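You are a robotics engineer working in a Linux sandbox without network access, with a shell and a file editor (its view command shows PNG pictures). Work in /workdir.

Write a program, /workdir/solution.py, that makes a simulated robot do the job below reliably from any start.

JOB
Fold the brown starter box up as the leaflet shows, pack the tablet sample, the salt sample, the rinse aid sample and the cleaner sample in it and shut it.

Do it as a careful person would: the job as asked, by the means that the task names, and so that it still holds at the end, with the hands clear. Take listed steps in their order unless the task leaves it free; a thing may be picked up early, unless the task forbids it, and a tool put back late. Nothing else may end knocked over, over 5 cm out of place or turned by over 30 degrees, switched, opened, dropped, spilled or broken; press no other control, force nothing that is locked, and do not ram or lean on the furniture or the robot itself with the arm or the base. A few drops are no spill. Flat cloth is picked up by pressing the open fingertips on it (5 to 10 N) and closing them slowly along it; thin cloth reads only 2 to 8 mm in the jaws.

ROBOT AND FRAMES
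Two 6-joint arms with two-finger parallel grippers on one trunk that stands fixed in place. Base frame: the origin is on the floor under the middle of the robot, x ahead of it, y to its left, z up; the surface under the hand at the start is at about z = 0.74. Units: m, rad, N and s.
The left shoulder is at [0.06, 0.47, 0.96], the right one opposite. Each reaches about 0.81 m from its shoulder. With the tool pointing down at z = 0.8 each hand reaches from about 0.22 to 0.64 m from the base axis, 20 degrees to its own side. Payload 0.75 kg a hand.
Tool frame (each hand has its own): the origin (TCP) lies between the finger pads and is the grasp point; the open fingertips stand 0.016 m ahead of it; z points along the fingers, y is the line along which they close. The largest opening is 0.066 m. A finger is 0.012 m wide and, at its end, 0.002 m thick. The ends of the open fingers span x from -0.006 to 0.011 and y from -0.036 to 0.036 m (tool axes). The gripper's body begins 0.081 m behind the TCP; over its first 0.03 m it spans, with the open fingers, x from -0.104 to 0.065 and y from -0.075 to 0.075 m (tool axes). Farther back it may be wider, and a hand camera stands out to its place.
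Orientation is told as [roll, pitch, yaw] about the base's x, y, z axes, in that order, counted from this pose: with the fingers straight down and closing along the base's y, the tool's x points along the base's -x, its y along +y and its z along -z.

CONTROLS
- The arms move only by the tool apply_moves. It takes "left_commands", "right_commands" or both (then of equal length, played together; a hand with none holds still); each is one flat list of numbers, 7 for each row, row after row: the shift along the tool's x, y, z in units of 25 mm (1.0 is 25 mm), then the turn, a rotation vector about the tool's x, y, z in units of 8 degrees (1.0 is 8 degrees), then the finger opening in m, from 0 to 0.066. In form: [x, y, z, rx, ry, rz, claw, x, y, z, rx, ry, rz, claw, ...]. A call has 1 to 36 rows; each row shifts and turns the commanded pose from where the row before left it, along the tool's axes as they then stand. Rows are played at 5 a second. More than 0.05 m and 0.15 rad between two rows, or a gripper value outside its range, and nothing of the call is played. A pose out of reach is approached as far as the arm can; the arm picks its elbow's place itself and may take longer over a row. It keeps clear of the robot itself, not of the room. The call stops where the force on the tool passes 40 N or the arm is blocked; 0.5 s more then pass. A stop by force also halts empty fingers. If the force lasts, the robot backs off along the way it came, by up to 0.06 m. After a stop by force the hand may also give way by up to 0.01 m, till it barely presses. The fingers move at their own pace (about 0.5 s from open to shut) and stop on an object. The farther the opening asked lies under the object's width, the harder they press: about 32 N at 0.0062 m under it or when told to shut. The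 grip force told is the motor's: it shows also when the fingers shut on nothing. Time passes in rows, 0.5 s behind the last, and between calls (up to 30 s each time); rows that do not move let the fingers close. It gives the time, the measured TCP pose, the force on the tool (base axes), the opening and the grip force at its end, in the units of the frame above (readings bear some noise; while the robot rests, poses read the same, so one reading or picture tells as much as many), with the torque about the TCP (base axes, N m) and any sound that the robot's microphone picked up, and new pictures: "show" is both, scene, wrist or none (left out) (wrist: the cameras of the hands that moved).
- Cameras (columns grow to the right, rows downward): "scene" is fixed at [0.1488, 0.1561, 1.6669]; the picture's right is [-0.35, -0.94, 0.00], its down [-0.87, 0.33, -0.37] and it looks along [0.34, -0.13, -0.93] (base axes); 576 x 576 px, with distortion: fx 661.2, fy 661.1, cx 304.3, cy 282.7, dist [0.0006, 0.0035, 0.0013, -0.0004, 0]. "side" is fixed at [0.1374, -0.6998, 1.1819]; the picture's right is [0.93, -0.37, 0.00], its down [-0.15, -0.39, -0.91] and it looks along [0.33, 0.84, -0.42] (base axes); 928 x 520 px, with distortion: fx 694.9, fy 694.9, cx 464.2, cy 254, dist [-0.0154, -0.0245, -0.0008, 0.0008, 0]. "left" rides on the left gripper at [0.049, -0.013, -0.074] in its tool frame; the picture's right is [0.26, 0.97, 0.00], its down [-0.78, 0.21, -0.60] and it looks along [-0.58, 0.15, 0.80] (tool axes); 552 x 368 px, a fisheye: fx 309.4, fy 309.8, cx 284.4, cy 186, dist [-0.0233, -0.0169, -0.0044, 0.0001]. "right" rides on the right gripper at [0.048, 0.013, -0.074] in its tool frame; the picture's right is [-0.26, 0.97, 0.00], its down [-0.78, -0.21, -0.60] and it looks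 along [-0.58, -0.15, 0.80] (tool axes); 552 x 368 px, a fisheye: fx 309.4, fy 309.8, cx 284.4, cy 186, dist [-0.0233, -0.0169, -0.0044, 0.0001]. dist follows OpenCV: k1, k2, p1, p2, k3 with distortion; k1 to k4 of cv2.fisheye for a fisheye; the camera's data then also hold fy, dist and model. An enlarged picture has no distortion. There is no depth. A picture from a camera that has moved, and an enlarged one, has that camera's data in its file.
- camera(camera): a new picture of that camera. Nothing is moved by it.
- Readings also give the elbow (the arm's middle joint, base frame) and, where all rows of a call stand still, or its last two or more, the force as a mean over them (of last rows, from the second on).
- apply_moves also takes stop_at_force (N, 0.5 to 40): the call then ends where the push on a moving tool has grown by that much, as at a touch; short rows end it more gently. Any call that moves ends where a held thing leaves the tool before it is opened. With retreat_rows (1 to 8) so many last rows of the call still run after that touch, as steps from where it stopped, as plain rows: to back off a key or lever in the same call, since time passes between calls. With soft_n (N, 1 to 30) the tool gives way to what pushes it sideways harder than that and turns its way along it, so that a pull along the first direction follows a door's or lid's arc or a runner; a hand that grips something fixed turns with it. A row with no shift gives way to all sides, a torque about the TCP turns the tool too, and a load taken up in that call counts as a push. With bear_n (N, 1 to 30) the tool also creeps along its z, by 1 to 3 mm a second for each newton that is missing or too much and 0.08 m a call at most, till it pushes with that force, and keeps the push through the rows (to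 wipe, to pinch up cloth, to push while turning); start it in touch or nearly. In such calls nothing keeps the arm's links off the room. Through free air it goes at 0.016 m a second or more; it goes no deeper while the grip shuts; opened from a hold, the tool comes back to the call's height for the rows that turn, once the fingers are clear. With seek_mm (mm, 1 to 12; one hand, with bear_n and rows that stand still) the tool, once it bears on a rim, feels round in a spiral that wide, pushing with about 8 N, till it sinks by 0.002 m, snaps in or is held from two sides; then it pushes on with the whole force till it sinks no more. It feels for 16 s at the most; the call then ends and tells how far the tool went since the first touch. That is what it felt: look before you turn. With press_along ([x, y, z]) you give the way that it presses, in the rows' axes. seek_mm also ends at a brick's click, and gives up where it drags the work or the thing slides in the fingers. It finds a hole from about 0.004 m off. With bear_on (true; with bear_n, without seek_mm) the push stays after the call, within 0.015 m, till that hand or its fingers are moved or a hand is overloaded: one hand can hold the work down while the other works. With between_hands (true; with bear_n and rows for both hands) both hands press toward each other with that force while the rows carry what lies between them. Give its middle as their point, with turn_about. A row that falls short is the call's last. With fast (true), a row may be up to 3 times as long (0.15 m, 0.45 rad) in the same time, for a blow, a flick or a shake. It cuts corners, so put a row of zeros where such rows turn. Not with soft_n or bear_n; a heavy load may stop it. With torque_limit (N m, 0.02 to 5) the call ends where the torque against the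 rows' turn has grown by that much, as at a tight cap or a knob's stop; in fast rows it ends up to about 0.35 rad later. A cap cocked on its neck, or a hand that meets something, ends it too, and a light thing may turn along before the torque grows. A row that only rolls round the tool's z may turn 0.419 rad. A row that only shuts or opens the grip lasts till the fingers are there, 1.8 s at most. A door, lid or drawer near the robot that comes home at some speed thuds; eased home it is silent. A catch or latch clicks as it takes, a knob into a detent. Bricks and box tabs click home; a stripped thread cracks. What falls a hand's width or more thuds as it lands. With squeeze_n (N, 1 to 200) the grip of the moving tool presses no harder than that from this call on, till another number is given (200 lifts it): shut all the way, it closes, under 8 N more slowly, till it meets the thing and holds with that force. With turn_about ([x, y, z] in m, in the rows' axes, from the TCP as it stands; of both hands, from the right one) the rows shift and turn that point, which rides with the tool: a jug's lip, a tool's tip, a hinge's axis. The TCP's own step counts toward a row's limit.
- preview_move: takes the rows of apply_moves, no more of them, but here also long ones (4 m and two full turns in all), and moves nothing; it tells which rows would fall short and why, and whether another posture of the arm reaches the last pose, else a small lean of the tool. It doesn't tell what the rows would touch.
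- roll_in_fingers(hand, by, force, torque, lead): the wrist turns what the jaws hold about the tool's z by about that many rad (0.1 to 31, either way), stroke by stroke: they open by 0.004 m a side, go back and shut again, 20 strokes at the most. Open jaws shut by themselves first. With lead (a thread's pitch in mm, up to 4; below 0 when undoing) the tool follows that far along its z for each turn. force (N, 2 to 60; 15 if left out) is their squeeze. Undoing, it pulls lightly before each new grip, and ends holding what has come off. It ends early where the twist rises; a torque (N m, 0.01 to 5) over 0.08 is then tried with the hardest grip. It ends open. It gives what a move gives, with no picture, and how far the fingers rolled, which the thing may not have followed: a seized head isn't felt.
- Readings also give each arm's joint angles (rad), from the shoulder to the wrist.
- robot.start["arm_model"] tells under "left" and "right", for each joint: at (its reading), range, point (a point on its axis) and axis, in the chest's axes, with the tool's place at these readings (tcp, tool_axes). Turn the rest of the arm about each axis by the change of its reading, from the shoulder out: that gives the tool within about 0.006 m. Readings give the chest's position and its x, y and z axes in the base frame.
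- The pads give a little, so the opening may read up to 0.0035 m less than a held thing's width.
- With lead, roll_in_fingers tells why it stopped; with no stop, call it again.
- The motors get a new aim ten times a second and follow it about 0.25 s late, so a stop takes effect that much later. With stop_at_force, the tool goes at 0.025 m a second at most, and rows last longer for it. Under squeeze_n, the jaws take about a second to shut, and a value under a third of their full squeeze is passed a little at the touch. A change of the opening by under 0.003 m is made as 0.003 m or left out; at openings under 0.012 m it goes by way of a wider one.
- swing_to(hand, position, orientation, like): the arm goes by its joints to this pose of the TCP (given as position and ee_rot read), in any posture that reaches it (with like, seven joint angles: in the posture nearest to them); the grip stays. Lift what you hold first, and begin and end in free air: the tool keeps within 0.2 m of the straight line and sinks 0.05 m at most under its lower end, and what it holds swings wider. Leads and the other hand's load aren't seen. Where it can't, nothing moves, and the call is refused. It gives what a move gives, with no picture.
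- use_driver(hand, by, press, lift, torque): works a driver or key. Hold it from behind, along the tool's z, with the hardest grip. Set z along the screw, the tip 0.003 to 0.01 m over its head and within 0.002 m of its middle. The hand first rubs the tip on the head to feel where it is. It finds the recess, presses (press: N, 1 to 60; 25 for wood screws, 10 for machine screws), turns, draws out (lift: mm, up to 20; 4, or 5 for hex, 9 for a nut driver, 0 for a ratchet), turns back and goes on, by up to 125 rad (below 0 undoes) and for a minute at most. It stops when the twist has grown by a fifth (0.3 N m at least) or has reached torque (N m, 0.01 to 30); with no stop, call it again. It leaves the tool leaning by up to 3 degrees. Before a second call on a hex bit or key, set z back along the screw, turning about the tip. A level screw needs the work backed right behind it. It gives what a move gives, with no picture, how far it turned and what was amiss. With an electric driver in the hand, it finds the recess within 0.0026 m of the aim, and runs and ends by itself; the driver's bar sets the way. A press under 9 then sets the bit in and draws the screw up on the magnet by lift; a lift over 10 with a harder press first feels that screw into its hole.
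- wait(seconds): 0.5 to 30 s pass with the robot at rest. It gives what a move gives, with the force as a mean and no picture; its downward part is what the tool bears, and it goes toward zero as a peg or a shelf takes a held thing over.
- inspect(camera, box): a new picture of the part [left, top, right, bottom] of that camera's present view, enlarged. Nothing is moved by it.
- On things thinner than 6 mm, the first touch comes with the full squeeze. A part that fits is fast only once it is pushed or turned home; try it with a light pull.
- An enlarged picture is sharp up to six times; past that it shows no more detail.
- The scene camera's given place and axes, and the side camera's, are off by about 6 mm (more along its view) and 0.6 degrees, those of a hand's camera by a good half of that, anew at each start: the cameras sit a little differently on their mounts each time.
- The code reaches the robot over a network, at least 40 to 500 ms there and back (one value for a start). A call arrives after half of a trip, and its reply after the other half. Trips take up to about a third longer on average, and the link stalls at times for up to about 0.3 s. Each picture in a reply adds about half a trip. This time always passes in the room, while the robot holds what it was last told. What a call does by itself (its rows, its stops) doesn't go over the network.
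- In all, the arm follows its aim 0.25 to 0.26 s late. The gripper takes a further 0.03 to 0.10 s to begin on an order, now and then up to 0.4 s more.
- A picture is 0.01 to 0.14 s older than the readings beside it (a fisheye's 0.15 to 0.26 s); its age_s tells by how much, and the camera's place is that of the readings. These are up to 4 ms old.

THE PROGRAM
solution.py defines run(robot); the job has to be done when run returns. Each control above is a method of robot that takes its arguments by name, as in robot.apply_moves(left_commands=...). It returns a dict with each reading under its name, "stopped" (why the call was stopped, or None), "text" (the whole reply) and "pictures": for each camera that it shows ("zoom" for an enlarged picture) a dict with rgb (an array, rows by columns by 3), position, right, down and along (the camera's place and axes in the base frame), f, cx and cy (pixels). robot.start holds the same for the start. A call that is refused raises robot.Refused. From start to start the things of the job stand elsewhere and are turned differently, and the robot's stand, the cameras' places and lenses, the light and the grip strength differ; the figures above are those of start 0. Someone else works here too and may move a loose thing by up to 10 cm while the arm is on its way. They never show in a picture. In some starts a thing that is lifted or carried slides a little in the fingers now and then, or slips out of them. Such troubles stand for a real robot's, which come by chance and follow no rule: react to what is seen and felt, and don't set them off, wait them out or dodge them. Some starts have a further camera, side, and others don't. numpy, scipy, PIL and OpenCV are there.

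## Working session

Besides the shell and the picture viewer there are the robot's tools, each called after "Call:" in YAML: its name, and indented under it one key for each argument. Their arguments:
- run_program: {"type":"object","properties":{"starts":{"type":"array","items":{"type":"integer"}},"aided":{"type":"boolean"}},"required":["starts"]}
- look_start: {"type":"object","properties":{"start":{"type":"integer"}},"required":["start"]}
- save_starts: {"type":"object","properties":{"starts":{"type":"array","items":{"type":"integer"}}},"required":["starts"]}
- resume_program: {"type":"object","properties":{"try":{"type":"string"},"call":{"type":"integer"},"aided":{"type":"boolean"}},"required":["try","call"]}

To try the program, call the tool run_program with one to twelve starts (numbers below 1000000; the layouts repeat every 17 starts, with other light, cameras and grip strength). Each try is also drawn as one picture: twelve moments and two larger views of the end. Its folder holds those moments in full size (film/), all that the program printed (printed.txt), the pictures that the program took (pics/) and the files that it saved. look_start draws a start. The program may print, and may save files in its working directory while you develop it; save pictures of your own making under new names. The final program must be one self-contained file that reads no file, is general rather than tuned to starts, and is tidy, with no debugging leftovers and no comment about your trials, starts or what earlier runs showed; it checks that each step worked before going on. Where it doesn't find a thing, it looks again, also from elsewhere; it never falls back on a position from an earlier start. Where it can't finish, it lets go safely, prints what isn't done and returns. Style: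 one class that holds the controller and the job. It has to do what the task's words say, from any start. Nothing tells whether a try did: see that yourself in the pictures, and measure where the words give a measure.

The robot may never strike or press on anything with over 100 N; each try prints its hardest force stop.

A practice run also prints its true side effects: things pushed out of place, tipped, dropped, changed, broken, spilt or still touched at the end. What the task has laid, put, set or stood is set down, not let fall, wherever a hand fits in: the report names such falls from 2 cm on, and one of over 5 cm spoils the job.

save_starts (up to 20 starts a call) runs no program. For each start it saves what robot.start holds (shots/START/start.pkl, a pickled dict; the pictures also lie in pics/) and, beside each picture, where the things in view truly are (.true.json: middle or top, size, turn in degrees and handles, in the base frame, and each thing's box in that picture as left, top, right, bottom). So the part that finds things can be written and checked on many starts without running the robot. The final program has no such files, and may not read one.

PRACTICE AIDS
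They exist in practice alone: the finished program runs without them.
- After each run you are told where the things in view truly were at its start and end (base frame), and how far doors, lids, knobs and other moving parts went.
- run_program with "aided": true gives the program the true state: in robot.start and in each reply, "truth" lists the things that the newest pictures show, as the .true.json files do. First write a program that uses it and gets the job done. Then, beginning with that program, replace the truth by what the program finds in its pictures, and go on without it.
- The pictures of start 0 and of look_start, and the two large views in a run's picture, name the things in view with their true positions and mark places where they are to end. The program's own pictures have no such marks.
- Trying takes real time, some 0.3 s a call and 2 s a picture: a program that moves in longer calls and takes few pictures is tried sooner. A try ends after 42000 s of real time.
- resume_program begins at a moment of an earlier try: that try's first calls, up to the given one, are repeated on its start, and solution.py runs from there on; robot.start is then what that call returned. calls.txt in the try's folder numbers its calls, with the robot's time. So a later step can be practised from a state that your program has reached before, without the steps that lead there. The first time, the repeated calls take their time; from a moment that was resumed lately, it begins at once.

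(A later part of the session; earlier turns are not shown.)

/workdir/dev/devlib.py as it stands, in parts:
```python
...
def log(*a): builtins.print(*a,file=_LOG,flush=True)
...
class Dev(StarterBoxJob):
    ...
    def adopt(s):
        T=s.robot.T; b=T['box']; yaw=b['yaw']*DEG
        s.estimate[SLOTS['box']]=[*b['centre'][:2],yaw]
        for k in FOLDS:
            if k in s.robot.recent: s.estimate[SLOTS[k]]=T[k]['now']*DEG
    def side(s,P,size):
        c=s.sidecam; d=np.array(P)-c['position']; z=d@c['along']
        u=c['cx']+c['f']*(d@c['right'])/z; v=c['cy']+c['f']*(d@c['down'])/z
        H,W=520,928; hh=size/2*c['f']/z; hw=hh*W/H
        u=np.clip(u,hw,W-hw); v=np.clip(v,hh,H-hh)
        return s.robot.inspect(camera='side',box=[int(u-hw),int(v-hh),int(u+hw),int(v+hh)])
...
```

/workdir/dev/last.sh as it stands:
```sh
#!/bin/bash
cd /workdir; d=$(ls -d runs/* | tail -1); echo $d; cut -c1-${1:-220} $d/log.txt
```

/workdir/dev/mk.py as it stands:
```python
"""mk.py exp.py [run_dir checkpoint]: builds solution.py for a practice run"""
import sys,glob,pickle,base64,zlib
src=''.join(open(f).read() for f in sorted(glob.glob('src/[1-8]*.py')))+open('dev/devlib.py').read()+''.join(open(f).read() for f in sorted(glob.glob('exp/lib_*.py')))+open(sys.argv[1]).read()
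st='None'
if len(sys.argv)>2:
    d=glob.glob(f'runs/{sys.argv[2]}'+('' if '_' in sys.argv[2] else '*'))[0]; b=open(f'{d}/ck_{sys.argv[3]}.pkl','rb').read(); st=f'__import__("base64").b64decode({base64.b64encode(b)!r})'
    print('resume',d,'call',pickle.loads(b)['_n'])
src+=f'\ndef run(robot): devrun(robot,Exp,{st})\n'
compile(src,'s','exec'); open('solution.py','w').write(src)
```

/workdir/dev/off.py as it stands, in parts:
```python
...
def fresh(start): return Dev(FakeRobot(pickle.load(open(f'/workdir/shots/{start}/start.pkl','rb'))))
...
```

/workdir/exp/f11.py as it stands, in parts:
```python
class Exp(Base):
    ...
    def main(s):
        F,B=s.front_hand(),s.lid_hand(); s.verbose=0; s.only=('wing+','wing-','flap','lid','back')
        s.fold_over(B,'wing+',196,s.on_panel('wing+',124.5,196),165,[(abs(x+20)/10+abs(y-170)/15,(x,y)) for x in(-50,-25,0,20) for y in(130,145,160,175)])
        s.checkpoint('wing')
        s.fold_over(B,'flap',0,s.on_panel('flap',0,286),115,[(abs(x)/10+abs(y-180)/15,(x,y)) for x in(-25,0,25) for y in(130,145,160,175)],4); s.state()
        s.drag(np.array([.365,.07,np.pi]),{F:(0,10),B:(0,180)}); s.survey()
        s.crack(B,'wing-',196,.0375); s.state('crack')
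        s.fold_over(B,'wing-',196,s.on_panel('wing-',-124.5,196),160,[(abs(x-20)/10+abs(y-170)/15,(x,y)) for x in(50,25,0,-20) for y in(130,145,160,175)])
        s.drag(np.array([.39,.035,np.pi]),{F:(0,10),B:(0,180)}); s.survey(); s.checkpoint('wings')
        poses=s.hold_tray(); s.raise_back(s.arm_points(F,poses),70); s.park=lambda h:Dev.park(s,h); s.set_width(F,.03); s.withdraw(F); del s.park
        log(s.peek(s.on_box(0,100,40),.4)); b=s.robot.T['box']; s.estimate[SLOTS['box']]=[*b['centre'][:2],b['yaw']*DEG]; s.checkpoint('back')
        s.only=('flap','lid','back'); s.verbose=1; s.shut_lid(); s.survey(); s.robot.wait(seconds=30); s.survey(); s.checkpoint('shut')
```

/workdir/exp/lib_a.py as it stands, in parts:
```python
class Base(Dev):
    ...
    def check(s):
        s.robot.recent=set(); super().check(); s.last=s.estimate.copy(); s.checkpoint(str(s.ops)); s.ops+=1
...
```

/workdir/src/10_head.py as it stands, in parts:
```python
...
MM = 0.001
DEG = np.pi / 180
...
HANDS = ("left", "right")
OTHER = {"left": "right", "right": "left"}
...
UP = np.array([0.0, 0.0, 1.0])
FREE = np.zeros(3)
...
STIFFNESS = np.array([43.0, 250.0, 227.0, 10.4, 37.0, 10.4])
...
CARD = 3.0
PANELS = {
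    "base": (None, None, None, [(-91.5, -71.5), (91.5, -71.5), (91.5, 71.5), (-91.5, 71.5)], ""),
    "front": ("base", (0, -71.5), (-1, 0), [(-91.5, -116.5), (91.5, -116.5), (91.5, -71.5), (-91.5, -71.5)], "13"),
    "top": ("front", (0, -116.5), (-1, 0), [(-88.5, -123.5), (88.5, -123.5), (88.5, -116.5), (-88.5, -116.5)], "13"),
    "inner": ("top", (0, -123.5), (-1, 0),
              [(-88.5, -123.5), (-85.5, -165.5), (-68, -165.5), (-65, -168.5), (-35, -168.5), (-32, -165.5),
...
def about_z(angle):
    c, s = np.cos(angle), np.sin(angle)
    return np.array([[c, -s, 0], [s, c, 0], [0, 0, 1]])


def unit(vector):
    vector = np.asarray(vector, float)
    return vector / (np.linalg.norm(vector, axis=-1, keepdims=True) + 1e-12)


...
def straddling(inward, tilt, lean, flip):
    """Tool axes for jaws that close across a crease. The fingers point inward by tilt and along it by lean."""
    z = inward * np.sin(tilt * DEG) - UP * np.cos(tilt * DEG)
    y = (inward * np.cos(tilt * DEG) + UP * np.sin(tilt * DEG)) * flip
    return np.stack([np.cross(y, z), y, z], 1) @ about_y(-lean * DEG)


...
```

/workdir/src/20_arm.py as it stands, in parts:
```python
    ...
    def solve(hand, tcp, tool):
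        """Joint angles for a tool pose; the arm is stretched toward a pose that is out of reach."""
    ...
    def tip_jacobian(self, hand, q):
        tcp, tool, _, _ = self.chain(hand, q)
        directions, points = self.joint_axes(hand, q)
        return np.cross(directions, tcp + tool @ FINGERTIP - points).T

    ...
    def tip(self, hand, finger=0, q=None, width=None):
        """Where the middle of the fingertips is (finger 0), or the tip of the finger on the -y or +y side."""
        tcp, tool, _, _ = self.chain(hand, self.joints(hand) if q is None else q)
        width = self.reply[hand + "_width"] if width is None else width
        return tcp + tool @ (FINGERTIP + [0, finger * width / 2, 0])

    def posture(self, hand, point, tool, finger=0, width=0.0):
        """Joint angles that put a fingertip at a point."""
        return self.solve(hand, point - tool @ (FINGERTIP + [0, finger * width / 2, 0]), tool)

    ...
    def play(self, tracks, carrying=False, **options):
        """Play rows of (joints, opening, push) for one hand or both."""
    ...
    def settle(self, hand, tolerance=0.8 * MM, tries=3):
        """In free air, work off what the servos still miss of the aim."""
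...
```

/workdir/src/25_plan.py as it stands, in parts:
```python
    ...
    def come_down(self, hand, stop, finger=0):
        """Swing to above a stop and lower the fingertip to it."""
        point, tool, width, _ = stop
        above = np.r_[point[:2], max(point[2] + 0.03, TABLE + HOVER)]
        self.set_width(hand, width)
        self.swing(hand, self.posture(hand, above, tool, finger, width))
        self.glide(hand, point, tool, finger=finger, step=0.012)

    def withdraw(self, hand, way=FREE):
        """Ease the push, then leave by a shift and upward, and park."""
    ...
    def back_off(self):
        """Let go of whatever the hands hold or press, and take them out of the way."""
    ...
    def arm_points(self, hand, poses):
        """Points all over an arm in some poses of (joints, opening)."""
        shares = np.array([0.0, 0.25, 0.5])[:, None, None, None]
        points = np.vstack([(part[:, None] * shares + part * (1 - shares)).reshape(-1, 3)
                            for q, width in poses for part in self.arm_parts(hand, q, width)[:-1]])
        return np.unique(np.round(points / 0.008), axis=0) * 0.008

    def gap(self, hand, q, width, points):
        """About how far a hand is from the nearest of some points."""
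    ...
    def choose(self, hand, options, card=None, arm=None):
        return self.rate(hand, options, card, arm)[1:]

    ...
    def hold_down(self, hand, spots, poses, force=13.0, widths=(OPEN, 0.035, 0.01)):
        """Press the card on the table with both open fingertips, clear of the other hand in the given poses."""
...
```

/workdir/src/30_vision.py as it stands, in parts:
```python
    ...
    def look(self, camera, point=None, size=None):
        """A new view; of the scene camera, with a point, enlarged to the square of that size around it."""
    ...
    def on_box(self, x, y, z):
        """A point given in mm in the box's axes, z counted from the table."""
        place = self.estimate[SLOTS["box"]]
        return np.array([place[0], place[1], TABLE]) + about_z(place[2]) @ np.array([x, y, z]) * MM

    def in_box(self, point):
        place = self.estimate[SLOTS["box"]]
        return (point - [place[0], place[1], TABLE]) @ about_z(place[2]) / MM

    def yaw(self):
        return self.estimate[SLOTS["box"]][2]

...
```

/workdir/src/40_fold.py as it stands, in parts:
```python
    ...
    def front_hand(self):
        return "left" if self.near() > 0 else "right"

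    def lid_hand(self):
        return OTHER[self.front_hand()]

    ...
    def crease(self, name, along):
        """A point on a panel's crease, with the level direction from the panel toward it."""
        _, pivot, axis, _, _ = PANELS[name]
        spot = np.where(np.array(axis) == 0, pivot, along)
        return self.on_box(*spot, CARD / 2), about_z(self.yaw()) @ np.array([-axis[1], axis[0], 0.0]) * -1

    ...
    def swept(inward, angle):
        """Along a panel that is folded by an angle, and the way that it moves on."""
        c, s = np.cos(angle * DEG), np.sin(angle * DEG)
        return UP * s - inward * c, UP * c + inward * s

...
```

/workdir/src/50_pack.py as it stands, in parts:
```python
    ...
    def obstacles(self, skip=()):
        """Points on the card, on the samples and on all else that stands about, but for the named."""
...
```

```bash
cd /workdir; cat > exp/b.py <<'EOF'
class Exp(Base):
    verbose=1
    def lever(self, hand, name, along, length, top, N=4.0, tilts=(28,22,16,10), want=20):
        other = OTHER[hand]; sign = 1 if name.endswith('+') else -1; end = 1 if hand == self.lid_hand() else -1
        hinge, away = self.crease(name, along + 50*end)
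        spot = (sign*(abs(PANELS[name][1][0])+12), along - 35*end)
        hinge, inward, width = hinge - UP * CARD / 2 * MM, -away, 0.02
        shove = unit((self.on_box(*spot, 0) - hinge - away * length)*[1,1,0])
        options = []
        for flip in (1, -1):
            for tilt in tilts:
                for lean in range(-40, 41, 4):
                    tool = straddling(inward, tilt, lean, flip)
                    low = UP * abs(tool[2] @ [4.8, 0, 0.4]) * MM
                    stops = [(hinge + low + self.swept(inward, angle)[0] * length, tool, width, FREE) for angle in (0, top)]
                    options.append((abs(want - tilt) / 3 + abs(tool[:,2]@about_z(self.yaw())[:,1]*-end-.45)*10, -flip, stops))
        finger, stops, poses = self.choose(hand, options, self.obstacles())
        poses += [(q + 2*self.tip_jacobian(hand, q).T @ shove*N / STIFFNESS, w) for q, w in poses]
        self.hold_down(other, [(0, spot)], poses, 15, (0.0,))
        start, tool = stops[0][:2]
        self.come_down(hand, (start + away * 0.006 + UP * 0.008, tool, width, FREE), finger)
        self.settle(hand)
        held, press = self.aim[other], self.push[other]
        def go(rows):
            self.play({hand: [(self.posture(hand, p, tool, finger, width), width, shove * on + UP * up) for p, on, up, _ in rows],
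                       other: [(held, self.width[other], press - shove * back) for _, _, _, back in rows]})
        def rep(tag, p):
            self.look('scene', self.on_box(0,0,0), .45); T=self.robot.T; b=T['box']
            qs={h:self.solve(h,*self.sent[h]) for h in HANDS}; g=self.gap(hand,qs[hand],width,self.arm_points(other,[(qs[other],0.)]))
            log(tag, 'gap%.0f'%(g*1e3), 'lag', ((self.tip(hand, finger)-p)@about_z(self.yaw())/MM).round(1), 'hold', ((self.tip(other)-self.tip(other,0,held))@about_z(self.yaw())/MM).round(1), 'box', self.in_box(np.array(b['centre'])).round(1), 'yaw%.1f'%(b['yaw']-self.yaw()/DEG), 'tilt', b.get('tilt'), {k:round(x['now']) for k,x in self.robot.fresh.items() if 'now' in x and abs(x['now'])>1.5}, np.round(self.reply[hand+'_contact_force']))
        out = start + away * 0.005
        go([(out + UP*.004, 0, 0, 0), (out + UP*.001, 0, 0, 0), (out, 0, -1, 0), (out, 0, -3, 0)]); rep('down', start)
        go([(start, on, -3, max(on - 1.5, 0)) for on in np.linspace(0, N, 8)[1:]]); rep('push', start)
        go([(start, N, -1.5, N), (start, N, 0, N)]); rep('ease', start)
        last = 0
        for angle in (4, 14, 24, top):
            rows = []
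            for a in np.linspace(last, angle, 7)[1:]:
                o, f = self.swept(inward, a)
                rows.append((start + (o - away) * length, N, 0.8 - N * np.tan(a * DEG), N))
            go(rows); last = angle; rep('a%.0f' % angle, rows[-1][0])
            if (self.tip(hand,finger)-rows[-1][0])@inward>.03: top=angle; break
        self.side(self.on_box(0,0,30), .35)
        rows = []
        for a in np.linspace(top, 3, 12)[1:]:
            o, f = self.swept(inward, a); n = N * min(1, a / 15)
            rows.append((start + (o - away) * length, n, 0.3 - n * np.tan(a * DEG), n))
        go(rows + [(rows[-1][0] + away * .01, 0, 0, 0)])
        self.withdraw(hand, away * .005); self.withdraw(other)
    def main(s):
        near, far = ("+", "-")[::s.near()]
        s.op='lever'; s.lever(s.lid_hand(), 'side'+far, 0, .228, 33); s.check()
        s.op='lever'; s.lever(s.front_hand(), 'side'+near, 0, .227, 33); s.check()
EOF
python3 dev/mk.py exp/b.py 077_start3 0
```

```text
resume runs/077_start3 call 61
```

Call:
resume_program:
  try: "077_start3"
  call: 61
  aided: true

```text
start 3: the program ran to its end; ended at 103 s after 12 calls; force stops 1, the hardest at 40 N; side effects: none; picture: runs/084_start3/film.png
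truly, at the start (base frame, m): brown starter box middle [0.395, -0.025, 0.741], turned 179.0 degrees; tablet sample middle [0.606, -0.083, 0.749], turned 175.0 degrees; brown starter box inside top [0.395, -0.026, 0.743], turned 179.0 degrees; salt sample middle [0.604, 0.042, 0.749], turned -166.0 degrees; rinse aid sample middle [0.677, -0.167, 0.749], turned -104.0 degrees; cleaner sample middle [0.595, -0.258, 0.749], turned 136.0 degrees; brown starter box front wall middle [0.396, 0.07, 0.741], turned to -0.0 degrees (shut 90.0, open 0.0); brown starter box wall top middle [0.396, 0.096, 0.741], turned to -0.0 degrees (shut 90.0, open 0.0); brown starter box right front ear middle [0.282, 0.074, 0.741], turned to -0.0 degrees (shut 90.0, open 0.0); brown starter box lid middle [0.392, -0.208, 0.741], turned to -0.0 degrees (shut 90.0, open 0.0); brown starter box inner wall middle [0.397, 0.121, 0.741], turned to 0.0 degrees (shut 90.0, open 0.0); brown starter box right side middle [0.28, -0.023, 0.741], turned to 0.0 degrees (shut 90.0, open 0.0); brown starter box lid flap middle [0.391, -0.292, 0.741], turned to 0.0 degrees (shut 90.0, open 0.0); brown starter box right lid wing middle [0.288, -0.209, 0.741], turned to 0.0 degrees (shut 90.0, open 0.0); brown starter box back wall middle [0.393, -0.119, 0.741], turned to -0.0 degrees (shut 90.0, open 0.0); brass hose adapter middle [0.358, 0.212, 0.759], turned -90.0 degrees
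truly, at the end (base frame, m): brown starter box middle [0.393, -0.023, 0.742], turned 179.0 degrees; tablet sample middle [0.606, -0.083, 0.749], turned 175.0 degrees; brown starter box inside top [0.393, -0.024, 0.743], turned 179.0 degrees; salt sample middle [0.604, 0.042, 0.749], turned -166.0 degrees; rinse aid sample middle [0.677, -0.167, 0.749], turned -104.0 degrees; cleaner sample middle [0.595, -0.258, 0.749], turned 136.0 degrees; brown starter box left side middle [0.507, -0.024, 0.742], turned to 0.0 degrees (shut 90.0, open 0.0); brown starter box right side middle [0.278, -0.021, 0.742], turned to -0.0 degrees (shut 90.0, open 0.0); brown starter box left front ear middle [0.508, 0.073, 0.742], turned to 0.0 degrees (shut 90.0, open 0.0); brown starter box right back ear middle [0.278, -0.115, 0.742], turned to 0.0 degrees (shut 90.0, open 0.0); brown starter box front wall middle [0.394, 0.072, 0.742], turned to 0.0 degrees (shut 90.0, open 0.0); brown starter box wall top middle [0.394, 0.097, 0.742], turned to -0.0 degrees (shut 90.0, open 0.0); brown starter box left back ear middle [0.505, -0.118, 0.742], turned to 0.0 degrees (shut 90.0, open 0.0); brown starter box right front ear middle [0.28, 0.075, 0.742], turned to 0.0 degrees (shut 90.0, open 0.0); brown starter box inner wall middle [0.394, 0.123, 0.742], turned to -0.0 degrees (shut 90.0, open 0.0); brown starter box back wall middle [0.391, -0.117, 0.742], turned to -0.0 degrees (shut 90.0, open 0.0)
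truly, parts that move: brown starter box front wall turns from 90 (shut) to 0 (open) degrees: -0 at the start, -0 to -0 on the way, 0 at the end; brown starter box wall top turns from 90 (shut) to 0 (open) degrees: -0 at the start, -0 to -0 on the way, -0 at the end; brown starter box right front ear turns from 90 (shut) to 0 (open) degrees: -0 at the start, -0 to -0 on the way, 0 at the end; brown starter box lid turns from 90 (shut) to 0 (open) degrees: -0 at the start, -0 to -0 on the way, -0 at the end; brown starter box inner wall turns from 90 (shut) to 0 (open) degrees: 0 at the start, 0 to 0 on the way, -0 at the end; brown starter box right side turns from 90 (shut) to 0 (open) degrees: 0 at the start, 0 to 0 on the way, -0 at the end; brown starter box lid flap turns from 90 (shut) to 0 (open) degrees: 0 at the start, 0 to 0 on the way, 0 at the end; brown starter box right lid wing turns from 90 (shut) to 0 (open) degrees: 0 at the start, 0 to 0 on the way, 0 at the end
EXC
```

```bash
cd /workdir; dev/last.sh
```

```text
runs/084_start3
  choice right cost 23 lacks [0. 4. 0. 0.] at [136.  50.   2.] z [-0.14  0.59 -0.8 ] q [ 71.  61.  57. -18.  95. -11.]
  choice left cost 4 lacks [0. 0. 0. 0.] at [-104.  -35.    5.] z [-0.24  0.24 -0.94] q [-46.  59.  53.   0.  48.  -0.]
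   TEXT call 70 right hand out of reach, : row 9 (row 9: the arm would meet the robot's body; short by 0.011 m and 0.0 rad)
   TEXT call 71 right hand out of reach, : row 1 (row 1: the arm would meet the robot's body; short by 0.023 m and 0.0 rad)
down gap76 lag [ 3.8 -0.  21.8] hold [-0.6 -1.6 -1.9] box [ 1. -1.  2.] yaw0.0 tilt 0 {} [ -4. -15.   4.]
   STOP call 73 stopped in row 2 (left hand): the force on the tool passed its limit at 40 
   TEXT call 73 right hand out of reach, : row 1 (row 1: the arm would meet the robot's body; short by 0.029 m and 0.0 rad)
^^^^^^^^^^^^^^^^^^^^^^^^^^^^^^^^^^^^^^^^^^^^^^^^^^^^^^^^^^^^^^^^^^^^^^^^^^^^^^^^^^
               other: [(held, self.width[other], press - shove * back) for _, _, _, back in rows]})
               ^^^^^^^^^^^^^^^^^^^^^^^^^^^^^^^^^^^^^^^^^^^^^^^^^^^^^^^^^^^^^^^^^^^^^^^^^^^^^^^^^^^^
  File "solution.py", line 306, in play
    raise Setback(stopped.split(";")[0])
<run_path>.Setback: stopped in row 2 (left hand): the force on the tool passed its limit at 40 N (the readings are from after the stop)
```

```bash
cd /workdir; python3 - <<'EOF'
p='exp/b.py'; s=open(p).read()
s=s.replace("poses, 15, (0.0,))","poses, 12, (0.0,))").replace("PANELS[name][1][0])+12)","PANELS[name][1][0])+7)")
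s=s[:s.index("        s.op='lever'; s.lever(s.lid_hand()")]+"        s.op='lever'; s.lever(s.front_hand(), 'side'+near, 0, .228, 33); s.check()\n"
open(p,'w').write(s)
EOF
python3 dev/mk.py exp/b.py 077_start3 0
```

```text
resume runs/077_start3 call 61
```

Call:
resume_program:
  try: "077_start3"
  call: 61
  aided: true

```text
start 3: the program ran to its end; ended at 127 s after 30 calls; force stops 0; side effects: none; picture: runs/085_start3/film.png
truly, at the start (base frame, m): brown starter box middle [0.395, -0.025, 0.741], turned 179.0 degrees; tablet sample middle [0.606, -0.083, 0.749], turned 175.0 degrees; brown starter box inside top [0.395, -0.026, 0.743], turned 179.0 degrees; salt sample middle [0.604, 0.042, 0.749], turned -166.0 degrees; rinse aid sample middle [0.677, -0.167, 0.749], turned -104.0 degrees; cleaner sample middle [0.595, -0.258, 0.749], turned 136.0 degrees; brown starter box front wall middle [0.396, 0.07, 0.741], turned to -0.0 degrees (shut 90.0, open 0.0); brown starter box wall top middle [0.396, 0.096, 0.741], turned to -0.0 degrees (shut 90.0, open 0.0); brown starter box right front ear middle [0.282, 0.074, 0.741], turned to -0.0 degrees (shut 90.0, open 0.0); brown starter box lid middle [0.392, -0.208, 0.741], turned to -0.0 degrees (shut 90.0, open 0.0); brown starter box inner wall middle [0.397, 0.121, 0.741], turned to 0.0 degrees (shut 90.0, open 0.0); brown starter box right side middle [0.28, -0.023, 0.741], turned to 0.0 degrees (shut 90.0, open 0.0); brown starter box lid flap middle [0.391, -0.292, 0.741], turned to 0.0 degrees (shut 90.0, open 0.0); brown starter box right lid wing middle [0.288, -0.209, 0.741], turned to 0.0 degrees (shut 90.0, open 0.0); brown starter box back wall middle [0.393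, -0.119, 0.741], turned to -0.0 degrees (shut 90.0, open 0.0); brass hose adapter middle [0.358, 0.212, 0.759], turned -90.0 degrees
truly, at the end (base frame, m): brown starter box middle [0.395, -0.024, 0.742], turned 180.0 degrees; tablet sample middle [0.606, -0.083, 0.749], turned 175.0 degrees; brown starter box inside top [0.395, -0.026, 0.743], turned 180.0 degrees; salt sample middle [0.604, 0.042, 0.749], turned -166.0 degrees; rinse aid sample middle [0.677, -0.167, 0.749], turned -104.0 degrees; cleaner sample middle [0.595, -0.258, 0.749], turned 136.0 degrees; green flow restrictor middle [0.353, 0.33, 0.746], turned -90.0 degrees; inlet valve body middle [0.452, 0.44, 0.765], turned -90.0 degrees; yellow strainer middle [0.348, 0.275, 0.75], turned -90.0 degrees; brown starter box lid flap middle [0.394, -0.292, 0.742], turned to -0.0 degrees (shut 90.0, open 0.0); orange coil middle [0.446, 0.311, 0.755], turned -95.0 degrees; bamboo tray middle [0.423, -0.563, 0.751], turned -90.0 degrees; steel plunger middle [0.433, 0.588, 0.765], turned -90.0 degrees; brass hose adapter middle [0.358, 0.212, 0.759], turned -90.0 degrees; brown starter box right lid wing middle [0.291, -0.21, 0.742], turned to 1.4 degrees (shut 90.0, open 0.0); plunger block middle [0.433, 0.61, 0.748], turned -90.0 degrees
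truly, parts that move: brown starter box front wall turns from 90 (shut) to 0 (open) degrees: -0 at the start, -0 to 0.6 on the way, 0 at the end; brown starter box wall top turns from 90 (shut) to 0 (open) degrees: -0 at the start, -0 to -0 on the way, -0 at the end; brown starter box right front ear turns from 90 (shut) to 0 (open) degrees: -0 at the start, -0 to 0.2 on the way, 0.2 at the end; brown starter box lid turns from 90 (shut) to 0 (open) degrees: -0 at the start, -0 to 0.4 on the way, 0 at the end; brown starter box inner wall turns from 90 (shut) to 0 (open) degrees: 0 at the start, 0 to 0 on the way, -0 at the end; brown starter box right side turns from 90 (shut) to 0 (open) degrees: 0 at the start, 0 to 22.9 on the way, 7.3 at the end; brown starter box lid flap turns from 90 (shut) to 0 (open) degrees: 0 at the start, 0 to 0 on the way, -0 at the end; brown starter box right lid wing turns from 90 (shut) to 0 (open) degrees: 0 at the start, 0 to 2.5 on the way, 1.4 at the end
```

```bash
cd /workdir; dev/last.sh
```

```text
runs/085_start3
  choice left cost 21 lacks [0. 0. 0. 0.] at [-136.  -50.    3.] z [ 0.13  0.64 -0.75] q [ -32.   69.   42.  -45.   62. -105.]
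  choice right cost 4 lacks [0. 0. 0. 0.] at [99. 35.  5.] z [-0.12 -0.23 -0.97] q [ 60.  34. 103.   0.  28.  -0.]
down gap40 lag [-5.7 -0.5 -1. ] hold [-0.2  1.5 -1. ] box [0. 0. 1.] yaw0.0 tilt 0 {} [ 8. -4.  7.]
push gap40 lag [-1.  -3.1 -0.8] hold [ 0.2  1.5 -1.1] box [ 1. -1.  2.] yaw0.0 tilt 0 {} [16. -4. -2.]
ease gap40 lag [-1.3 -0.1  4.9] hold [ 0.2  1.5 -1.1] box [1. 0. 4.] yaw0.0 tilt 1 {} [ 2.  5. -1.]
a4 gap40 lag [-1.   0.1  1.7] hold [ 0.2  1.4 -1.1] box [ 1. -1.  9.] yaw1.0 tilt 4 {'side+': 4} [ 26. -11.  -9.]
a14 gap40 lag [-0.3 -0.5  0.9] hold [ 0.5  1.4 -1.1] box [ 4.  -0.9 23. ] yaw1.0 tilt 13 {'side+': 13, 'side-': 4, 'back': 4} [10. -1. -6.]
a24 gap40 lag [-1.  -0.7 -0.4] hold [ 0.5  1.4 -1.1] box [ 9.  -0.8 37. ] yaw1.0 tilt 23 {'side+': 23, 'side-': 5, 'back': 6, 'wing+': 2} [23. -8. -4.]
a33 gap40 lag [ 8.4  6.3 -1.5] hold [ 0.3  1.4 -1.1] box [ 0. -1.  4.] yaw1.0 tilt 1 {} [14. -6. -2.]
 0 c91 t126 lever | l21 =>   
```

```bash
cd /workdir; cat > exp/b.py <<'EOF'
class Exp(Base):
    verbose=1
    def lever(self, hand, name, along, length, top, N=4.0, off=(50,35), tilts=(28,22,16,10,4), want=20, quick=False, straight=False):
        other = OTHER[hand]; sign = 1 if name.endswith('+') else -1; end = 1 if hand == self.lid_hand() else -1
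        hinge, away = self.crease(name, along + off[0]*end)
        spot = (sign*(abs(PANELS[name][1][0])+7), along - off[1]*end)
        hinge, inward, width = hinge - UP * CARD / 2 * MM, -away, 0.02
        shove = unit((self.on_box(*spot, 0) - hinge - away * length)*[1,1,0])
        options = []
        for flip in (1, -1):
            for tilt in tilts:
                for lean in range(-40, 41, 4):
                    tool = straddling(inward, tilt, lean, flip)
                    low = UP * abs(tool[2] @ [4.8, 0, 0.4]) * MM
                    stops = [(hinge + low + self.swept(inward, angle)[0] * length, tool, width, FREE) for angle in (0, top)]
                    options.append((abs(want - tilt) / 3 + abs(tool[:,2]@about_z(self.yaw())[:,1]*-end-.45)*10, -flip, stops))
        finger, stops, poses = self.choose(hand, options, self.obstacles())
        poses += [(q + 2*self.tip_jacobian(hand, q).T @ shove*N / STIFFNESS, w) for q, w in poses]
        self.hold_down(other, [(0, spot)], poses, 12, (0.0,))
        start, tool = stops[0][:2]
        self.come_down(hand, (start + away * 0.006 + UP * 0.008, tool, width, FREE), finger)
        self.settle(hand)
        held, press = self.aim[other], self.push[other]
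        def go(rows):
            self.play({hand: [(self.posture(hand, p, tool, finger, width), width, shove * on + UP * up) for p, on, up, _ in rows],
                       other: [(held, self.width[other], press - shove * back) for _, _, _, back in rows]})
        out_=[]
        def rep(tag, p):
            self.look('scene', self.on_box(0,0,0), .45); T=self.robot.T; b=T['box']; a=T[name]['now']; a2=T[name[:-1]+'+-'[sign>0]]['now']
            rel=(self.tip(hand,finger)-start)/MM; ez=183*np.sin(a*DEG)+45*np.sin((a+a2)*DEG); ex=183*np.cos(a*DEG)+45*np.cos((a+a2)*DEG)-228
            d=np.array([rel@away-ex,rel[2]-ez]); c,s_=np.cos((a+a2)*DEG),np.sin((a+a2)*DEG)
            J=self.tip_jacobian(hand,self.aim[hand]); Fe=self.push[hand]+np.linalg.solve(J/STIFFNESS@J.T,p-self.tip(hand,finger))
            out_.append('%s:%.1f/%.1f o%.1f u%.1f y%.0f'%(tag,a,a2,d@[c,s_],d@[-s_,c],rel@np.cross(UP,away)))
            return a
        out = start + away * 0.005
        go([(out + UP*.004, 0, 0, 0), (out + UP*.001, 0, 0, 0), (out, 0, -1, 0), (out, 0, -3, 0)])
        go([(start, on, -3, max(on - 1.5, 0)) for on in np.linspace(0, N, 8)[1:]]); rep('push', start)
        last = 0; rows=[(start, N, -1.5, N), (start, N, 0, N)]
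        for angle in (4, 14, 22, 27, top):
            for a in np.linspace(last, angle, 5)[1:]:
                o, f = self.swept(inward, a)
                rows.append((start + (o - away) * length, N, 0.8 - N * np.tan(a * DEG), N))
            last = angle
            if quick and angle<top: continue
            go(rows); a=rep('a%.0f' % angle, rows[-1][0]); rows=[]
            if a<angle-5: top=angle; break
        J=self.tip_jacobian(hand,self.aim[hand]); log('N',N,off,'ff%.0f'%(shove@(J/STIFFNESS@J.T)@shove*N*1e3),' | '.join(out_))
        rows = []
        for a in np.linspace(top, 3, 12)[1:]:
            o, f = self.swept(inward, a); n = N * min(1, a / 15)
            rows.append((start + (o - away) * length, n, 0.3 - n * np.tan(a * DEG), n))
        go(rows + [(rows[-1][0] + away * .01, 0, 0, 0)])
        self.withdraw(hand, away * .005); self.withdraw(other)
    def main(s):
        near, far = ("+", "-")[::s.near()]
        for k in (dict(N=6),dict(N=4,quick=True),dict(N=6,off=(35,0)),dict(N=8,off=(50,0))):
            s.op='lever'
            try: s.lever(s.front_hand(), 'side'+near, 0, .228, 32,**k)
            except Setback: s.back_off()
            s.look('scene',s.on_box(0,0,0),.4); s.adopt()
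EOF
python3 dev/mk.py exp/b.py 077_start3 0
```

```text
resume runs/077_start3 call 61
```

Call:
resume_program:
  try: "077_start3"
  call: 61
  aided: true

```text
start 3: the program ran to its end; ended at 237 s after 100 calls; force stops 0; side effects: none; picture: runs/086_start3/film.png
truly, at the start (base frame, m): brown starter box middle [0.395, -0.025, 0.741], turned 179.0 degrees; tablet sample middle [0.606, -0.083, 0.749], turned 175.0 degrees; brown starter box inside top [0.395, -0.026, 0.743], turned 179.0 degrees; salt sample middle [0.604, 0.042, 0.749], turned -166.0 degrees; rinse aid sample middle [0.677, -0.167, 0.749], turned -104.0 degrees; cleaner sample middle [0.595, -0.258, 0.749], turned 136.0 degrees; brown starter box front wall middle [0.396, 0.07, 0.741], turned to -0.0 degrees (shut 90.0, open 0.0); brown starter box wall top middle [0.396, 0.096, 0.741], turned to -0.0 degrees (shut 90.0, open 0.0); brown starter box right front ear middle [0.282, 0.074, 0.741], turned to -0.0 degrees (shut 90.0, open 0.0); brown starter box lid middle [0.392, -0.208, 0.741], turned to -0.0 degrees (shut 90.0, open 0.0); brown starter box inner wall middle [0.397, 0.121, 0.741], turned to 0.0 degrees (shut 90.0, open 0.0); brown starter box right side middle [0.28, -0.023, 0.741], turned to 0.0 degrees (shut 90.0, open 0.0); brown starter box lid flap middle [0.391, -0.292, 0.741], turned to 0.0 degrees (shut 90.0, open 0.0); brown starter box right lid wing middle [0.288, -0.209, 0.741], turned to 0.0 degrees (shut 90.0, open 0.0); brown starter box back wall middle [0.393, -0.119, 0.741], turned to -0.0 degrees (shut 90.0, open 0.0); brass hose adapter middle [0.358, 0.212, 0.759], turned -90.0 degrees
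truly, at the end (base frame, m): brown starter box middle [0.39, 0.0, 0.742], turned -167.0 degrees; tablet sample middle [0.606, -0.083, 0.749], turned 175.0 degrees; brown starter box inside top [0.39, -0.002, 0.743], turned -167.0 degrees; salt sample middle [0.604, 0.042, 0.749], turned -166.0 degrees; rinse aid sample middle [0.677, -0.167, 0.749], turned -104.0 degrees; cleaner sample middle [0.595, -0.258, 0.749], turned 136.0 degrees; green flow restrictor middle [0.353, 0.33, 0.746], turned -90.0 degrees; inlet valve body middle [0.452, 0.44, 0.765], turned -90.0 degrees; yellow strainer middle [0.348, 0.275, 0.75], turned -90.0 degrees; orange coil middle [0.446, 0.311, 0.755], turned -95.0 degrees; bamboo tray middle [0.423, -0.563, 0.751], turned -90.0 degrees; steel plunger middle [0.433, 0.588, 0.765], turned -90.0 degrees; brass hose adapter middle [0.358, 0.212, 0.759], turned -90.0 degrees; plunger block middle [0.433, 0.61, 0.748], turned -90.0 degrees; brown starter box right lid wing middle [0.33, -0.205, 0.742], turned to 1.5 degrees (shut 90.0, open 0.0); brown starter box lid flap middle [0.449, -0.261, 0.742], turned to -0.0 degrees (shut 90.0, open 0.0)
truly, parts that move: brown starter box front wall turns from 90 (shut) to 0 (open) degrees: -0 at the start, -0 to 3.6 on the way, 0.8 at the end; brown starter box wall top turns from 90 (shut) to 0 (open) degrees: -0 at the start, -0 to -0 on the way, -0 at the end; brown starter box right front ear turns from 90 (shut) to 0 (open) degrees: -0 at the start, -0 to 0.1 on the way, 0.1 at the end; brown starter box lid turns from 90 (shut) to 0 (open) degrees: -0 at the start, -0 to 0.5 on the way, 0 at the end; brown starter box inner wall turns from 90 (shut) to 0 (open) degrees: 0 at the start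, 0 to 0 on the way, -0 at the end; brown starter box right side turns from 90 (shut) to 0 (open) degrees: 0 at the start, 0 to 43 on the way, 13.3 at the end; brown starter box lid flap turns from 90 (shut) to 0 (open) degrees: 0 at the start, 0 to 0 on the way, -0 at the end; brown starter box right lid wing turns from 90 (shut) to 0 (open) degrees: 0 at the start, 0 to 1.7 on the way, 1.5 at the end
```

```bash
cd /workdir; dev/last.sh 260
```

```text
runs/086_start3
  choice left cost 13 lacks [0. 0. 0. 0.] at [-136.  -50.    3.] z [ 0.05  0.64 -0.76] q [-33.  64.  52. -46.  53. -99.]
  choice right cost 5 lacks [0. 0. 0. 0.] at [99. 35.  5.] z [-0.08 -0.33 -0.94] q [ 58.  33. 107.  16.  22. -32.]
N 6 (50, 35) ff55 push:-0.0/-0.0 o-5.7 u0.2 y-3 | a4:0.0/-0.0 o-47.2 u12.2 y-40 | a14:0.0/-0.0 o-53.7 u48.2 y-35
  choice left cost 1 lacks [0. 0. 0. 0.] at [-137.  -50.    2.] z [ 0.33  0.47 -0.82] q [ -30.   60.   57.  -40.   63. -121.]
  choice right cost 4 lacks [0. 0. 0. 0.] at [98. 35.  5.] z [-0.18 -0.18 -0.97] q [ 60.  34. 103.   0.  28.   0.]
N 4 (50, 35) ff38 push:-0.0/-0.0 o2.6 u-0.5 y2 | a32:-0.0/1.1 o-62.8 u117.8 y-15
  choice left cost 2 lacks [0. 0. 0. 0.] at [-136.  -35.    2.] z [ 0.24  0.47 -0.85] q [ -32.   58.   59.  -37.   57. -121.]
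  choice right cost 4 lacks [0. 0. 0. 0.] at [98.  0.  5.] z [-0.15 -0.31 -0.94] q [ 60.  36. 100.  14.  25. -29.]
N 6 (35, 0) ff53 push:0.2/0.9 o2.4 u-1.1 y4 | a4:4.4/0.9 o3.1 u-1.5 y2 | a14:14.5/4.4 o2.3 u-3.7 y1 | a22:28.0/11.9 o-23.9 u-17.2 y-12 | a27:34.9/9.8 o-31.8 u-17.7 y-13 | a32:41.1/7.2 o-39.2 u-16.9 y-14
  choice left cost 7 lacks [0. 0. 3. 0.] at [-137.  -50.    2.] z [ 0.33  0.47 -0.82] q [ -30.   61.   56.  -39.   64. -121.]
  choice right cost 22 lacks [0. 0. 8. 0.] at [98.  0.  6.] z [ 0.03 -0.57 -0.82] q [  50.   39.  102.   60.   34. -107.]
N 8 (50, 0) ff70 push:3.1/48.3 o-43.0 u-13.9 y-18 | a4:9.7/46.7 o-51.9 u-9.1 y-26 | a14:23.2/33.8 o-61.2 u-8.1 y-28 | a22:32.8/24.7 o-61.2 u-8.5 y-27 | a27:38.1/24.5 o-61.3 u-7.9 y-25 | a32:43.0/24.1 o-58.1 u-7.6 y-24
```

```bash
cd /workdir; python3 - <<'EOF'
p='exp/b.py'; s=open(p).read()
a=s.index("        out = start + away * 0.005"); b=s.index("        J=self.tip_jacobian(hand,self.aim[hand]); log(")
s=s[:a]+'''        out = start + away * 0.004
        go([(out + UP*.004, 0, 0, 0), (out + UP*.001, 0, 0, 0), (out, 0, -2, 0), (out, 0, -5, 0)]); rep('dn', start); h0=self.tip(other)
        go([(start, N*k, -5, (N+3.5)*k) for k in (.2,.4,.6,.8,1,1,1)]); rep('push', start); out_[-1]+=' h%.1f'%((self.tip(other)-h0)@away*1e3)
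        last = 0; rows=[(start, N, -4, N+2.5), (start, N, -3, N+2), (start, N, -1.5, N+1.5), (start, N, 0, N+1)]
        for angle in ((3,11) if top<15 else (3, 11, 22, 27, top)):
            for a in np.linspace(last, angle, 5)[1:]:
                o, f = self.swept(inward, a)
                rows.append((start + (o - away) * length, N, 0.8 - N * np.tan(a * DEG), N))
            last = angle
            if quick and angle<top: continue
            go(rows); a=rep('a%.0f' % angle, rows[-1][0]); rows=[]; out_[-1]+=' h%.1f'%((self.tip(other)-h0)@away*1e3)
            if a<angle-5: top=angle; break
'''+s[b:]
s=s[:s.index("        for k in (dict(N=6)")]+'''        s.verbose=0
        for top,k in ((11,dict(N=3)),(11,dict(N=4)),(11,dict(N=5.5)),(11,dict(N=4,want=10)),(11,dict(N=3,quick=1)),(32,dict(N=3))):
            s.op='lever'
            try: s.lever(s.front_hand(), 'side'+near, 0, .228, top,off=(35,10),**k)
            except Setback: s.back_off()
            s.look('scene',s.on_box(0,0,0),.4); s.adopt()
'''
s=s.replace("for a in np.linspace(top, 3, 12)[1:]:","for a in np.linspace(top, 1, 12)[1:]:").replace("n = N * min(1, a / 15)","n = N * min(1, a / 8)")
open(p,'w').write(s)
EOF
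python3 dev/mk.py exp/b.py 077_start3 0
```

```text
resume runs/077_start3 call 61
```

Call:
resume_program:
  try: "077_start3"
  call: 61
  aided: true

```text
start 3: the program ran to its end; ended at 294 s after 133 calls; force stops 0; side effects: none; picture: runs/087_start3/film.png
truly, at the start (base frame, m): brown starter box middle [0.395, -0.025, 0.741], turned 179.0 degrees; tablet sample middle [0.606, -0.083, 0.749], turned 175.0 degrees; brown starter box inside top [0.395, -0.026, 0.743], turned 179.0 degrees; salt sample middle [0.604, 0.042, 0.749], turned -166.0 degrees; rinse aid sample middle [0.677, -0.167, 0.749], turned -104.0 degrees; cleaner sample middle [0.595, -0.258, 0.749], turned 136.0 degrees; brown starter box front wall middle [0.396, 0.07, 0.741], turned to -0.0 degrees (shut 90.0, open 0.0); brown starter box wall top middle [0.396, 0.096, 0.741], turned to -0.0 degrees (shut 90.0, open 0.0); brown starter box right front ear middle [0.282, 0.074, 0.741], turned to -0.0 degrees (shut 90.0, open 0.0); brown starter box lid middle [0.392, -0.208, 0.741], turned to -0.0 degrees (shut 90.0, open 0.0); brown starter box inner wall middle [0.397, 0.121, 0.741], turned to 0.0 degrees (shut 90.0, open 0.0); brown starter box right side middle [0.28, -0.023, 0.741], turned to 0.0 degrees (shut 90.0, open 0.0); brown starter box lid flap middle [0.391, -0.292, 0.741], turned to 0.0 degrees (shut 90.0, open 0.0); brown starter box right lid wing middle [0.288, -0.209, 0.741], turned to 0.0 degrees (shut 90.0, open 0.0); brown starter box back wall middle [0.393, -0.119, 0.741], turned to -0.0 degrees (shut 90.0, open 0.0); brass hose adapter middle [0.358, 0.212, 0.759], turned -90.0 degrees
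truly, at the end (base frame, m): brown starter box middle [0.38, -0.02, 0.742], turned -176.0 degrees; tablet sample middle [0.606, -0.083, 0.749], turned 175.0 degrees; brown starter box inside top [0.38, -0.021, 0.743], turned -176.0 degrees; salt sample middle [0.604, 0.042, 0.749], turned -166.0 degrees; rinse aid sample middle [0.677, -0.167, 0.749], turned -104.0 degrees; cleaner sample middle [0.595, -0.258, 0.749], turned 136.0 degrees; green flow restrictor middle [0.353, 0.33, 0.746], turned -90.0 degrees; inlet valve body middle [0.452, 0.44, 0.765], turned -90.0 degrees; yellow strainer middle [0.348, 0.275, 0.75], turned -90.0 degrees; brown starter box lid flap middle [0.401, -0.287, 0.742], turned to -0.0 degrees (shut 90.0, open 0.0); orange coil middle [0.446, 0.311, 0.755], turned -95.0 degrees; bamboo tray middle [0.423, -0.563, 0.751], turned -90.0 degrees; steel plunger middle [0.433, 0.588, 0.765], turned -90.0 degrees; brass hose adapter middle [0.358, 0.212, 0.759], turned -90.0 degrees; brown starter box right lid wing middle [0.291, -0.213, 0.742], turned to 0.0 degrees (shut 90.0, open 0.0); plunger block middle [0.433, 0.61, 0.748], turned -90.0 degrees
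truly, parts that move: brown starter box front wall turns from 90 (shut) to 0 (open) degrees: -0 at the start, -0 to -0 on the way, 0 at the end; brown starter box wall top turns from 90 (shut) to 0 (open) degrees: -0 at the start, -0 to -0 on the way, -0 at the end; brown starter box right front ear turns from 90 (shut) to 0 (open) degrees: -0 at the start, -0 to -0 on the way, 0 at the end; brown starter box lid turns from 90 (shut) to 0 (open) degrees: -0 at the start, -0 to -0 on the way, -0 at the end; brown starter box inner wall turns from 90 (shut) to 0 (open) degrees: 0 at the start, 0 to 0 on the way, -0 at the end; brown starter box right side turns from 90 (shut) to 0 (open) degrees: 0 at the start, 0 to 0 on the way, 0 at the end; brown starter box lid flap turns from 90 (shut) to 0 (open) degrees: 0 at the start, 0 to 0 on the way, -0 at the end; brown starter box right lid wing turns from 90 (shut) to 0 (open) degrees: 0 at the start, 0 to 0 on the way, 0 at the end
```

```bash
cd /workdir; dev/last.sh 300
```

```text
runs/087_start3
N 3 (35, 10) ff25 dn:-0.0/-0.0 o6.7 u0.1 y1 | push:-0.0/-0.0 o1.8 u0.5 y3 h4.3 | a3:0.0/-0.0 o-22.3 u9.4 y-19 h5.5 | a11:0.0/-0.0 o-25.4 u40.5 y-18 h5.5
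N 4 (35, 10) ff33 dn:-0.0/-0.0 o7.4 u0.2 y2 | push:0.0/-0.0 o1.0 u0.7 y4 h10.9 | a3:0.0/-0.0 o-30.8 u9.7 y-26 h11.9 | a11:0.0/-0.0 o-33.3 u39.7 y-24 h12.0
N 5.5 (35, 10) ff46 dn:-0.0/-0.0 o7.5 u0.5 y2 | push:0.0/-0.0 o1.1 u0.5 y5 h14.5 | a3:0.0/0.4 o-42.7 u8.6 y-33 h18.6 | a11:0.0/0.4 o-44.2 u39.3 y-31 h18.7
N 4 (35, 10) ff34 dn:-0.0/-0.0 o4.8 u0.3 y1 | push:-0.0/-0.0 o1.9 u0.6 y4 h5.6 | a3:0.0/-0.0 o-32.4 u9.4 y-22 h6.6 | a11:0.0/-0.0 o-34.7 u40.1 y-21 h6.6
N 3 (35, 10) ff26 dn:-0.0/-0.0 o6.7 u-0.1 y1 | push:-0.0/-0.0 o2.7 u0.3 y4 h4.1 | a11:0.0/-0.1 o-26.2 u41.1 y-16 h4.5
N 3 (35, 10) ff26 dn:-0.0/-0.0 o6.5 u0.4 y0 | push:-0.0/-0.0 o2.0 u0.5 y2 h0.0 | a3:0.0/-0.1 o-24.8 u8.3 y-19 h1.0 | a11:0.0/-0.1 o-26.6 u39.4 y-17 h1.1
```

```bash
cd /workdir; cat > exp/c.py <<'EOF'
class Exp(Base):
    def probe(self, hand, name, want, wantlean, N=3):
        other = OTHER[hand]; sign = 1 if name.endswith('+') else -1; end = 1 if hand == self.lid_hand() else -1; length=.228
        hinge, away = self.crease(name, 35*end); spot = (sign*98, -10*end)
        hinge, inward, width = hinge - UP * CARD / 2 * MM, -away, 0.02
        options = []
        for flip in (1, -1):
            for lean in range(-40, 41, 4):
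                tool = straddling(inward, want, lean, flip); low = UP * abs(tool[2] @ [4.8, 0, 0.4]) * MM
                options.append((abs(abs(lean)-wantlean), -flip, [(hinge + low + self.swept(inward, a)[0] * length, tool, width, FREE) for a in (0,10)]))
        finger, stops, poses = self.choose(hand, options, self.obstacles())
        self.hold_down(other, [(0, spot)], poses, 12, (0.0,))
        start, tool = stops[0][:2]; out=start+away*.007
        self.come_down(hand, (out + UP * 0.008, tool, width, FREE), finger); self.settle(hand)
        held, press = self.aim[other], self.push[other]; L=[]; h0=self.tip(other)
        def go(tag,p,on,up,back,n=2):
            self.play({hand: [(self.posture(hand, p, tool, finger, width), width, inward * on + UP * up)]*n, other: [(held, self.width[other], press - inward * back)]*n})
            r=(self.tip(hand,finger)-start)/MM; L.append('%s o%.1f u%.1f h%.1f'%(tag,r@away,r[2],(self.tip(other)-h0)@away*1e3))
        go('4',out+UP*.004,0,0,0); go('0',out,0,0,0)
        for f in (3,6,9,12): go('p%d'%f,out,0,-f,0)
        self.side(start,.07)
        for f in (3,5,7): go('b%d'%f,out,f-3,-12,f)
        self.side(start,.07)
        self.look('scene',start,.1)
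        log(want,np.round(tool[:,2]@about_z(self.yaw()),2),np.degrees(self.aim[hand]).round(),' | '.join(L))
        go('',out,0,-3,0); self.withdraw(hand, away * .005); self.withdraw(other)
    def main(s):
        for t,l in ((16,28),(16,16),(4,28)):
            s.probe('left','side+',t,l); s.look('scene',s.on_box(0,0,0),.4); s.adopt()
EOF
python3 dev/mk.py exp/c.py 077_start3 0
```

```text
resume runs/077_start3 call 61
```

Call:
resume_program:
  try: "077_start3"
  call: 61
  aided: true

```text
start 3: the program ran to its end; ended at 104 s after 12 calls; force stops 1, the hardest at 46 N; side effects: none; picture: runs/088_start3/film.png
truly, at the start (base frame, m): brown starter box middle [0.395, -0.025, 0.741], turned 179.0 degrees; tablet sample middle [0.606, -0.083, 0.749], turned 175.0 degrees; brown starter box inside top [0.395, -0.026, 0.743], turned 179.0 degrees; salt sample middle [0.604, 0.042, 0.749], turned -166.0 degrees; rinse aid sample middle [0.677, -0.167, 0.749], turned -104.0 degrees; cleaner sample middle [0.595, -0.258, 0.749], turned 136.0 degrees; brown starter box front wall middle [0.396, 0.07, 0.741], turned to -0.0 degrees (shut 90.0, open 0.0); brown starter box wall top middle [0.396, 0.096, 0.741], turned to -0.0 degrees (shut 90.0, open 0.0); brown starter box right front ear middle [0.282, 0.074, 0.741], turned to -0.0 degrees (shut 90.0, open 0.0); brown starter box lid middle [0.392, -0.208, 0.741], turned to -0.0 degrees (shut 90.0, open 0.0); brown starter box inner wall middle [0.397, 0.121, 0.741], turned to 0.0 degrees (shut 90.0, open 0.0); brown starter box right side middle [0.28, -0.023, 0.741], turned to 0.0 degrees (shut 90.0, open 0.0); brown starter box lid flap middle [0.391, -0.292, 0.741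], turned to 0.0 degrees (shut 90.0, open 0.0); brown starter box right lid wing middle [0.288, -0.209, 0.741], turned to 0.0 degrees (shut 90.0, open 0.0); brown starter box back wall middle [0.393, -0.119, 0.741], turned to -0.0 degrees (shut 90.0, open 0.0); brass hose adapter middle [0.358, 0.212, 0.759], turned -90.0 degrees
truly, at the end (base frame, m): brown starter box middle [0.393, -0.026, 0.742], turned 179.0 degrees; tablet sample middle [0.606, -0.083, 0.749], turned 175.0 degrees; brown starter box inside top [0.393, -0.028, 0.743], turned 179.0 degrees; salt sample middle [0.604, 0.042, 0.749], turned -166.0 degrees; rinse aid sample middle [0.677, -0.167, 0.749], turned -104.0 degrees; cleaner sample middle [0.595, -0.258, 0.749], turned 136.0 degrees; brown starter box right side middle [0.279, -0.025, 0.741], turned to -0.0 degrees (shut 90.0, open 0.0); brown starter box wall top middle [0.395, 0.094, 0.742], turned to -0.0 degrees (shut 90.0, open 0.0); brown starter box inner wall middle [0.395, 0.119, 0.742], turned to -0.0 degrees (shut 90.0, open 0.0); brown starter box front wall middle [0.395, 0.068, 0.742], turned to 0.0 degrees (shut 90.0, open 0.0); brown starter box right back ear middle [0.278, -0.118, 0.742], turned to 0.1 degrees (shut 90.0, open 0.0); brown starter box left front ear middle [0.509, 0.069, 0.742], turned to 0.0 degrees (shut 90.0, open 0.0); brown starter box right front ear middle [0.281, 0.072, 0.742], turned to 0.1 degrees (shut 90.0, open 0.0); blue coil middle [0.446, 0.229, 0.755], turned -83.0 degrees; brown starter box back wall middle [0.392, -0.12, 0.742], turned to 0.0 degrees (shut 90.0, open 0.0); brass hose adapter middle [0.358, 0.212, 0.759], turned -90.0 degrees
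truly, parts that move: brown starter box front wall turns from 90 (shut) to 0 (open) degrees: -0 at the start, -0 to -0 on the way, 0 at the end; brown starter box wall top turns from 90 (shut) to 0 (open) degrees: -0 at the start, -0 to -0 on the way, -0 at the end; brown starter box right front ear turns from 90 (shut) to 0 (open) degrees: -0 at the start, -0 to 0.1 on the way, 0.1 at the end; brown starter box lid turns from 90 (shut) to 0 (open) degrees: -0 at the start, -0 to -0 on the way, -0 at the end; brown starter box inner wall turns from 90 (shut) to 0 (open) degrees: 0 at the start, 0 to 0 on the way, -0 at the end; brown starter box right side turns from 90 (shut) to 0 (open) degrees: 0 at the start, 0 to 0 on the way, -0 at the end; brown starter box lid flap turns from 90 (shut) to 0 (open) degrees: 0 at the start, 0 to 0 on the way, 0 at the end; brown starter box right lid wing turns from 90 (shut) to 0 (open) degrees: 0 at the start, 0 to 0 on the way, 0 at the end
EXC
```

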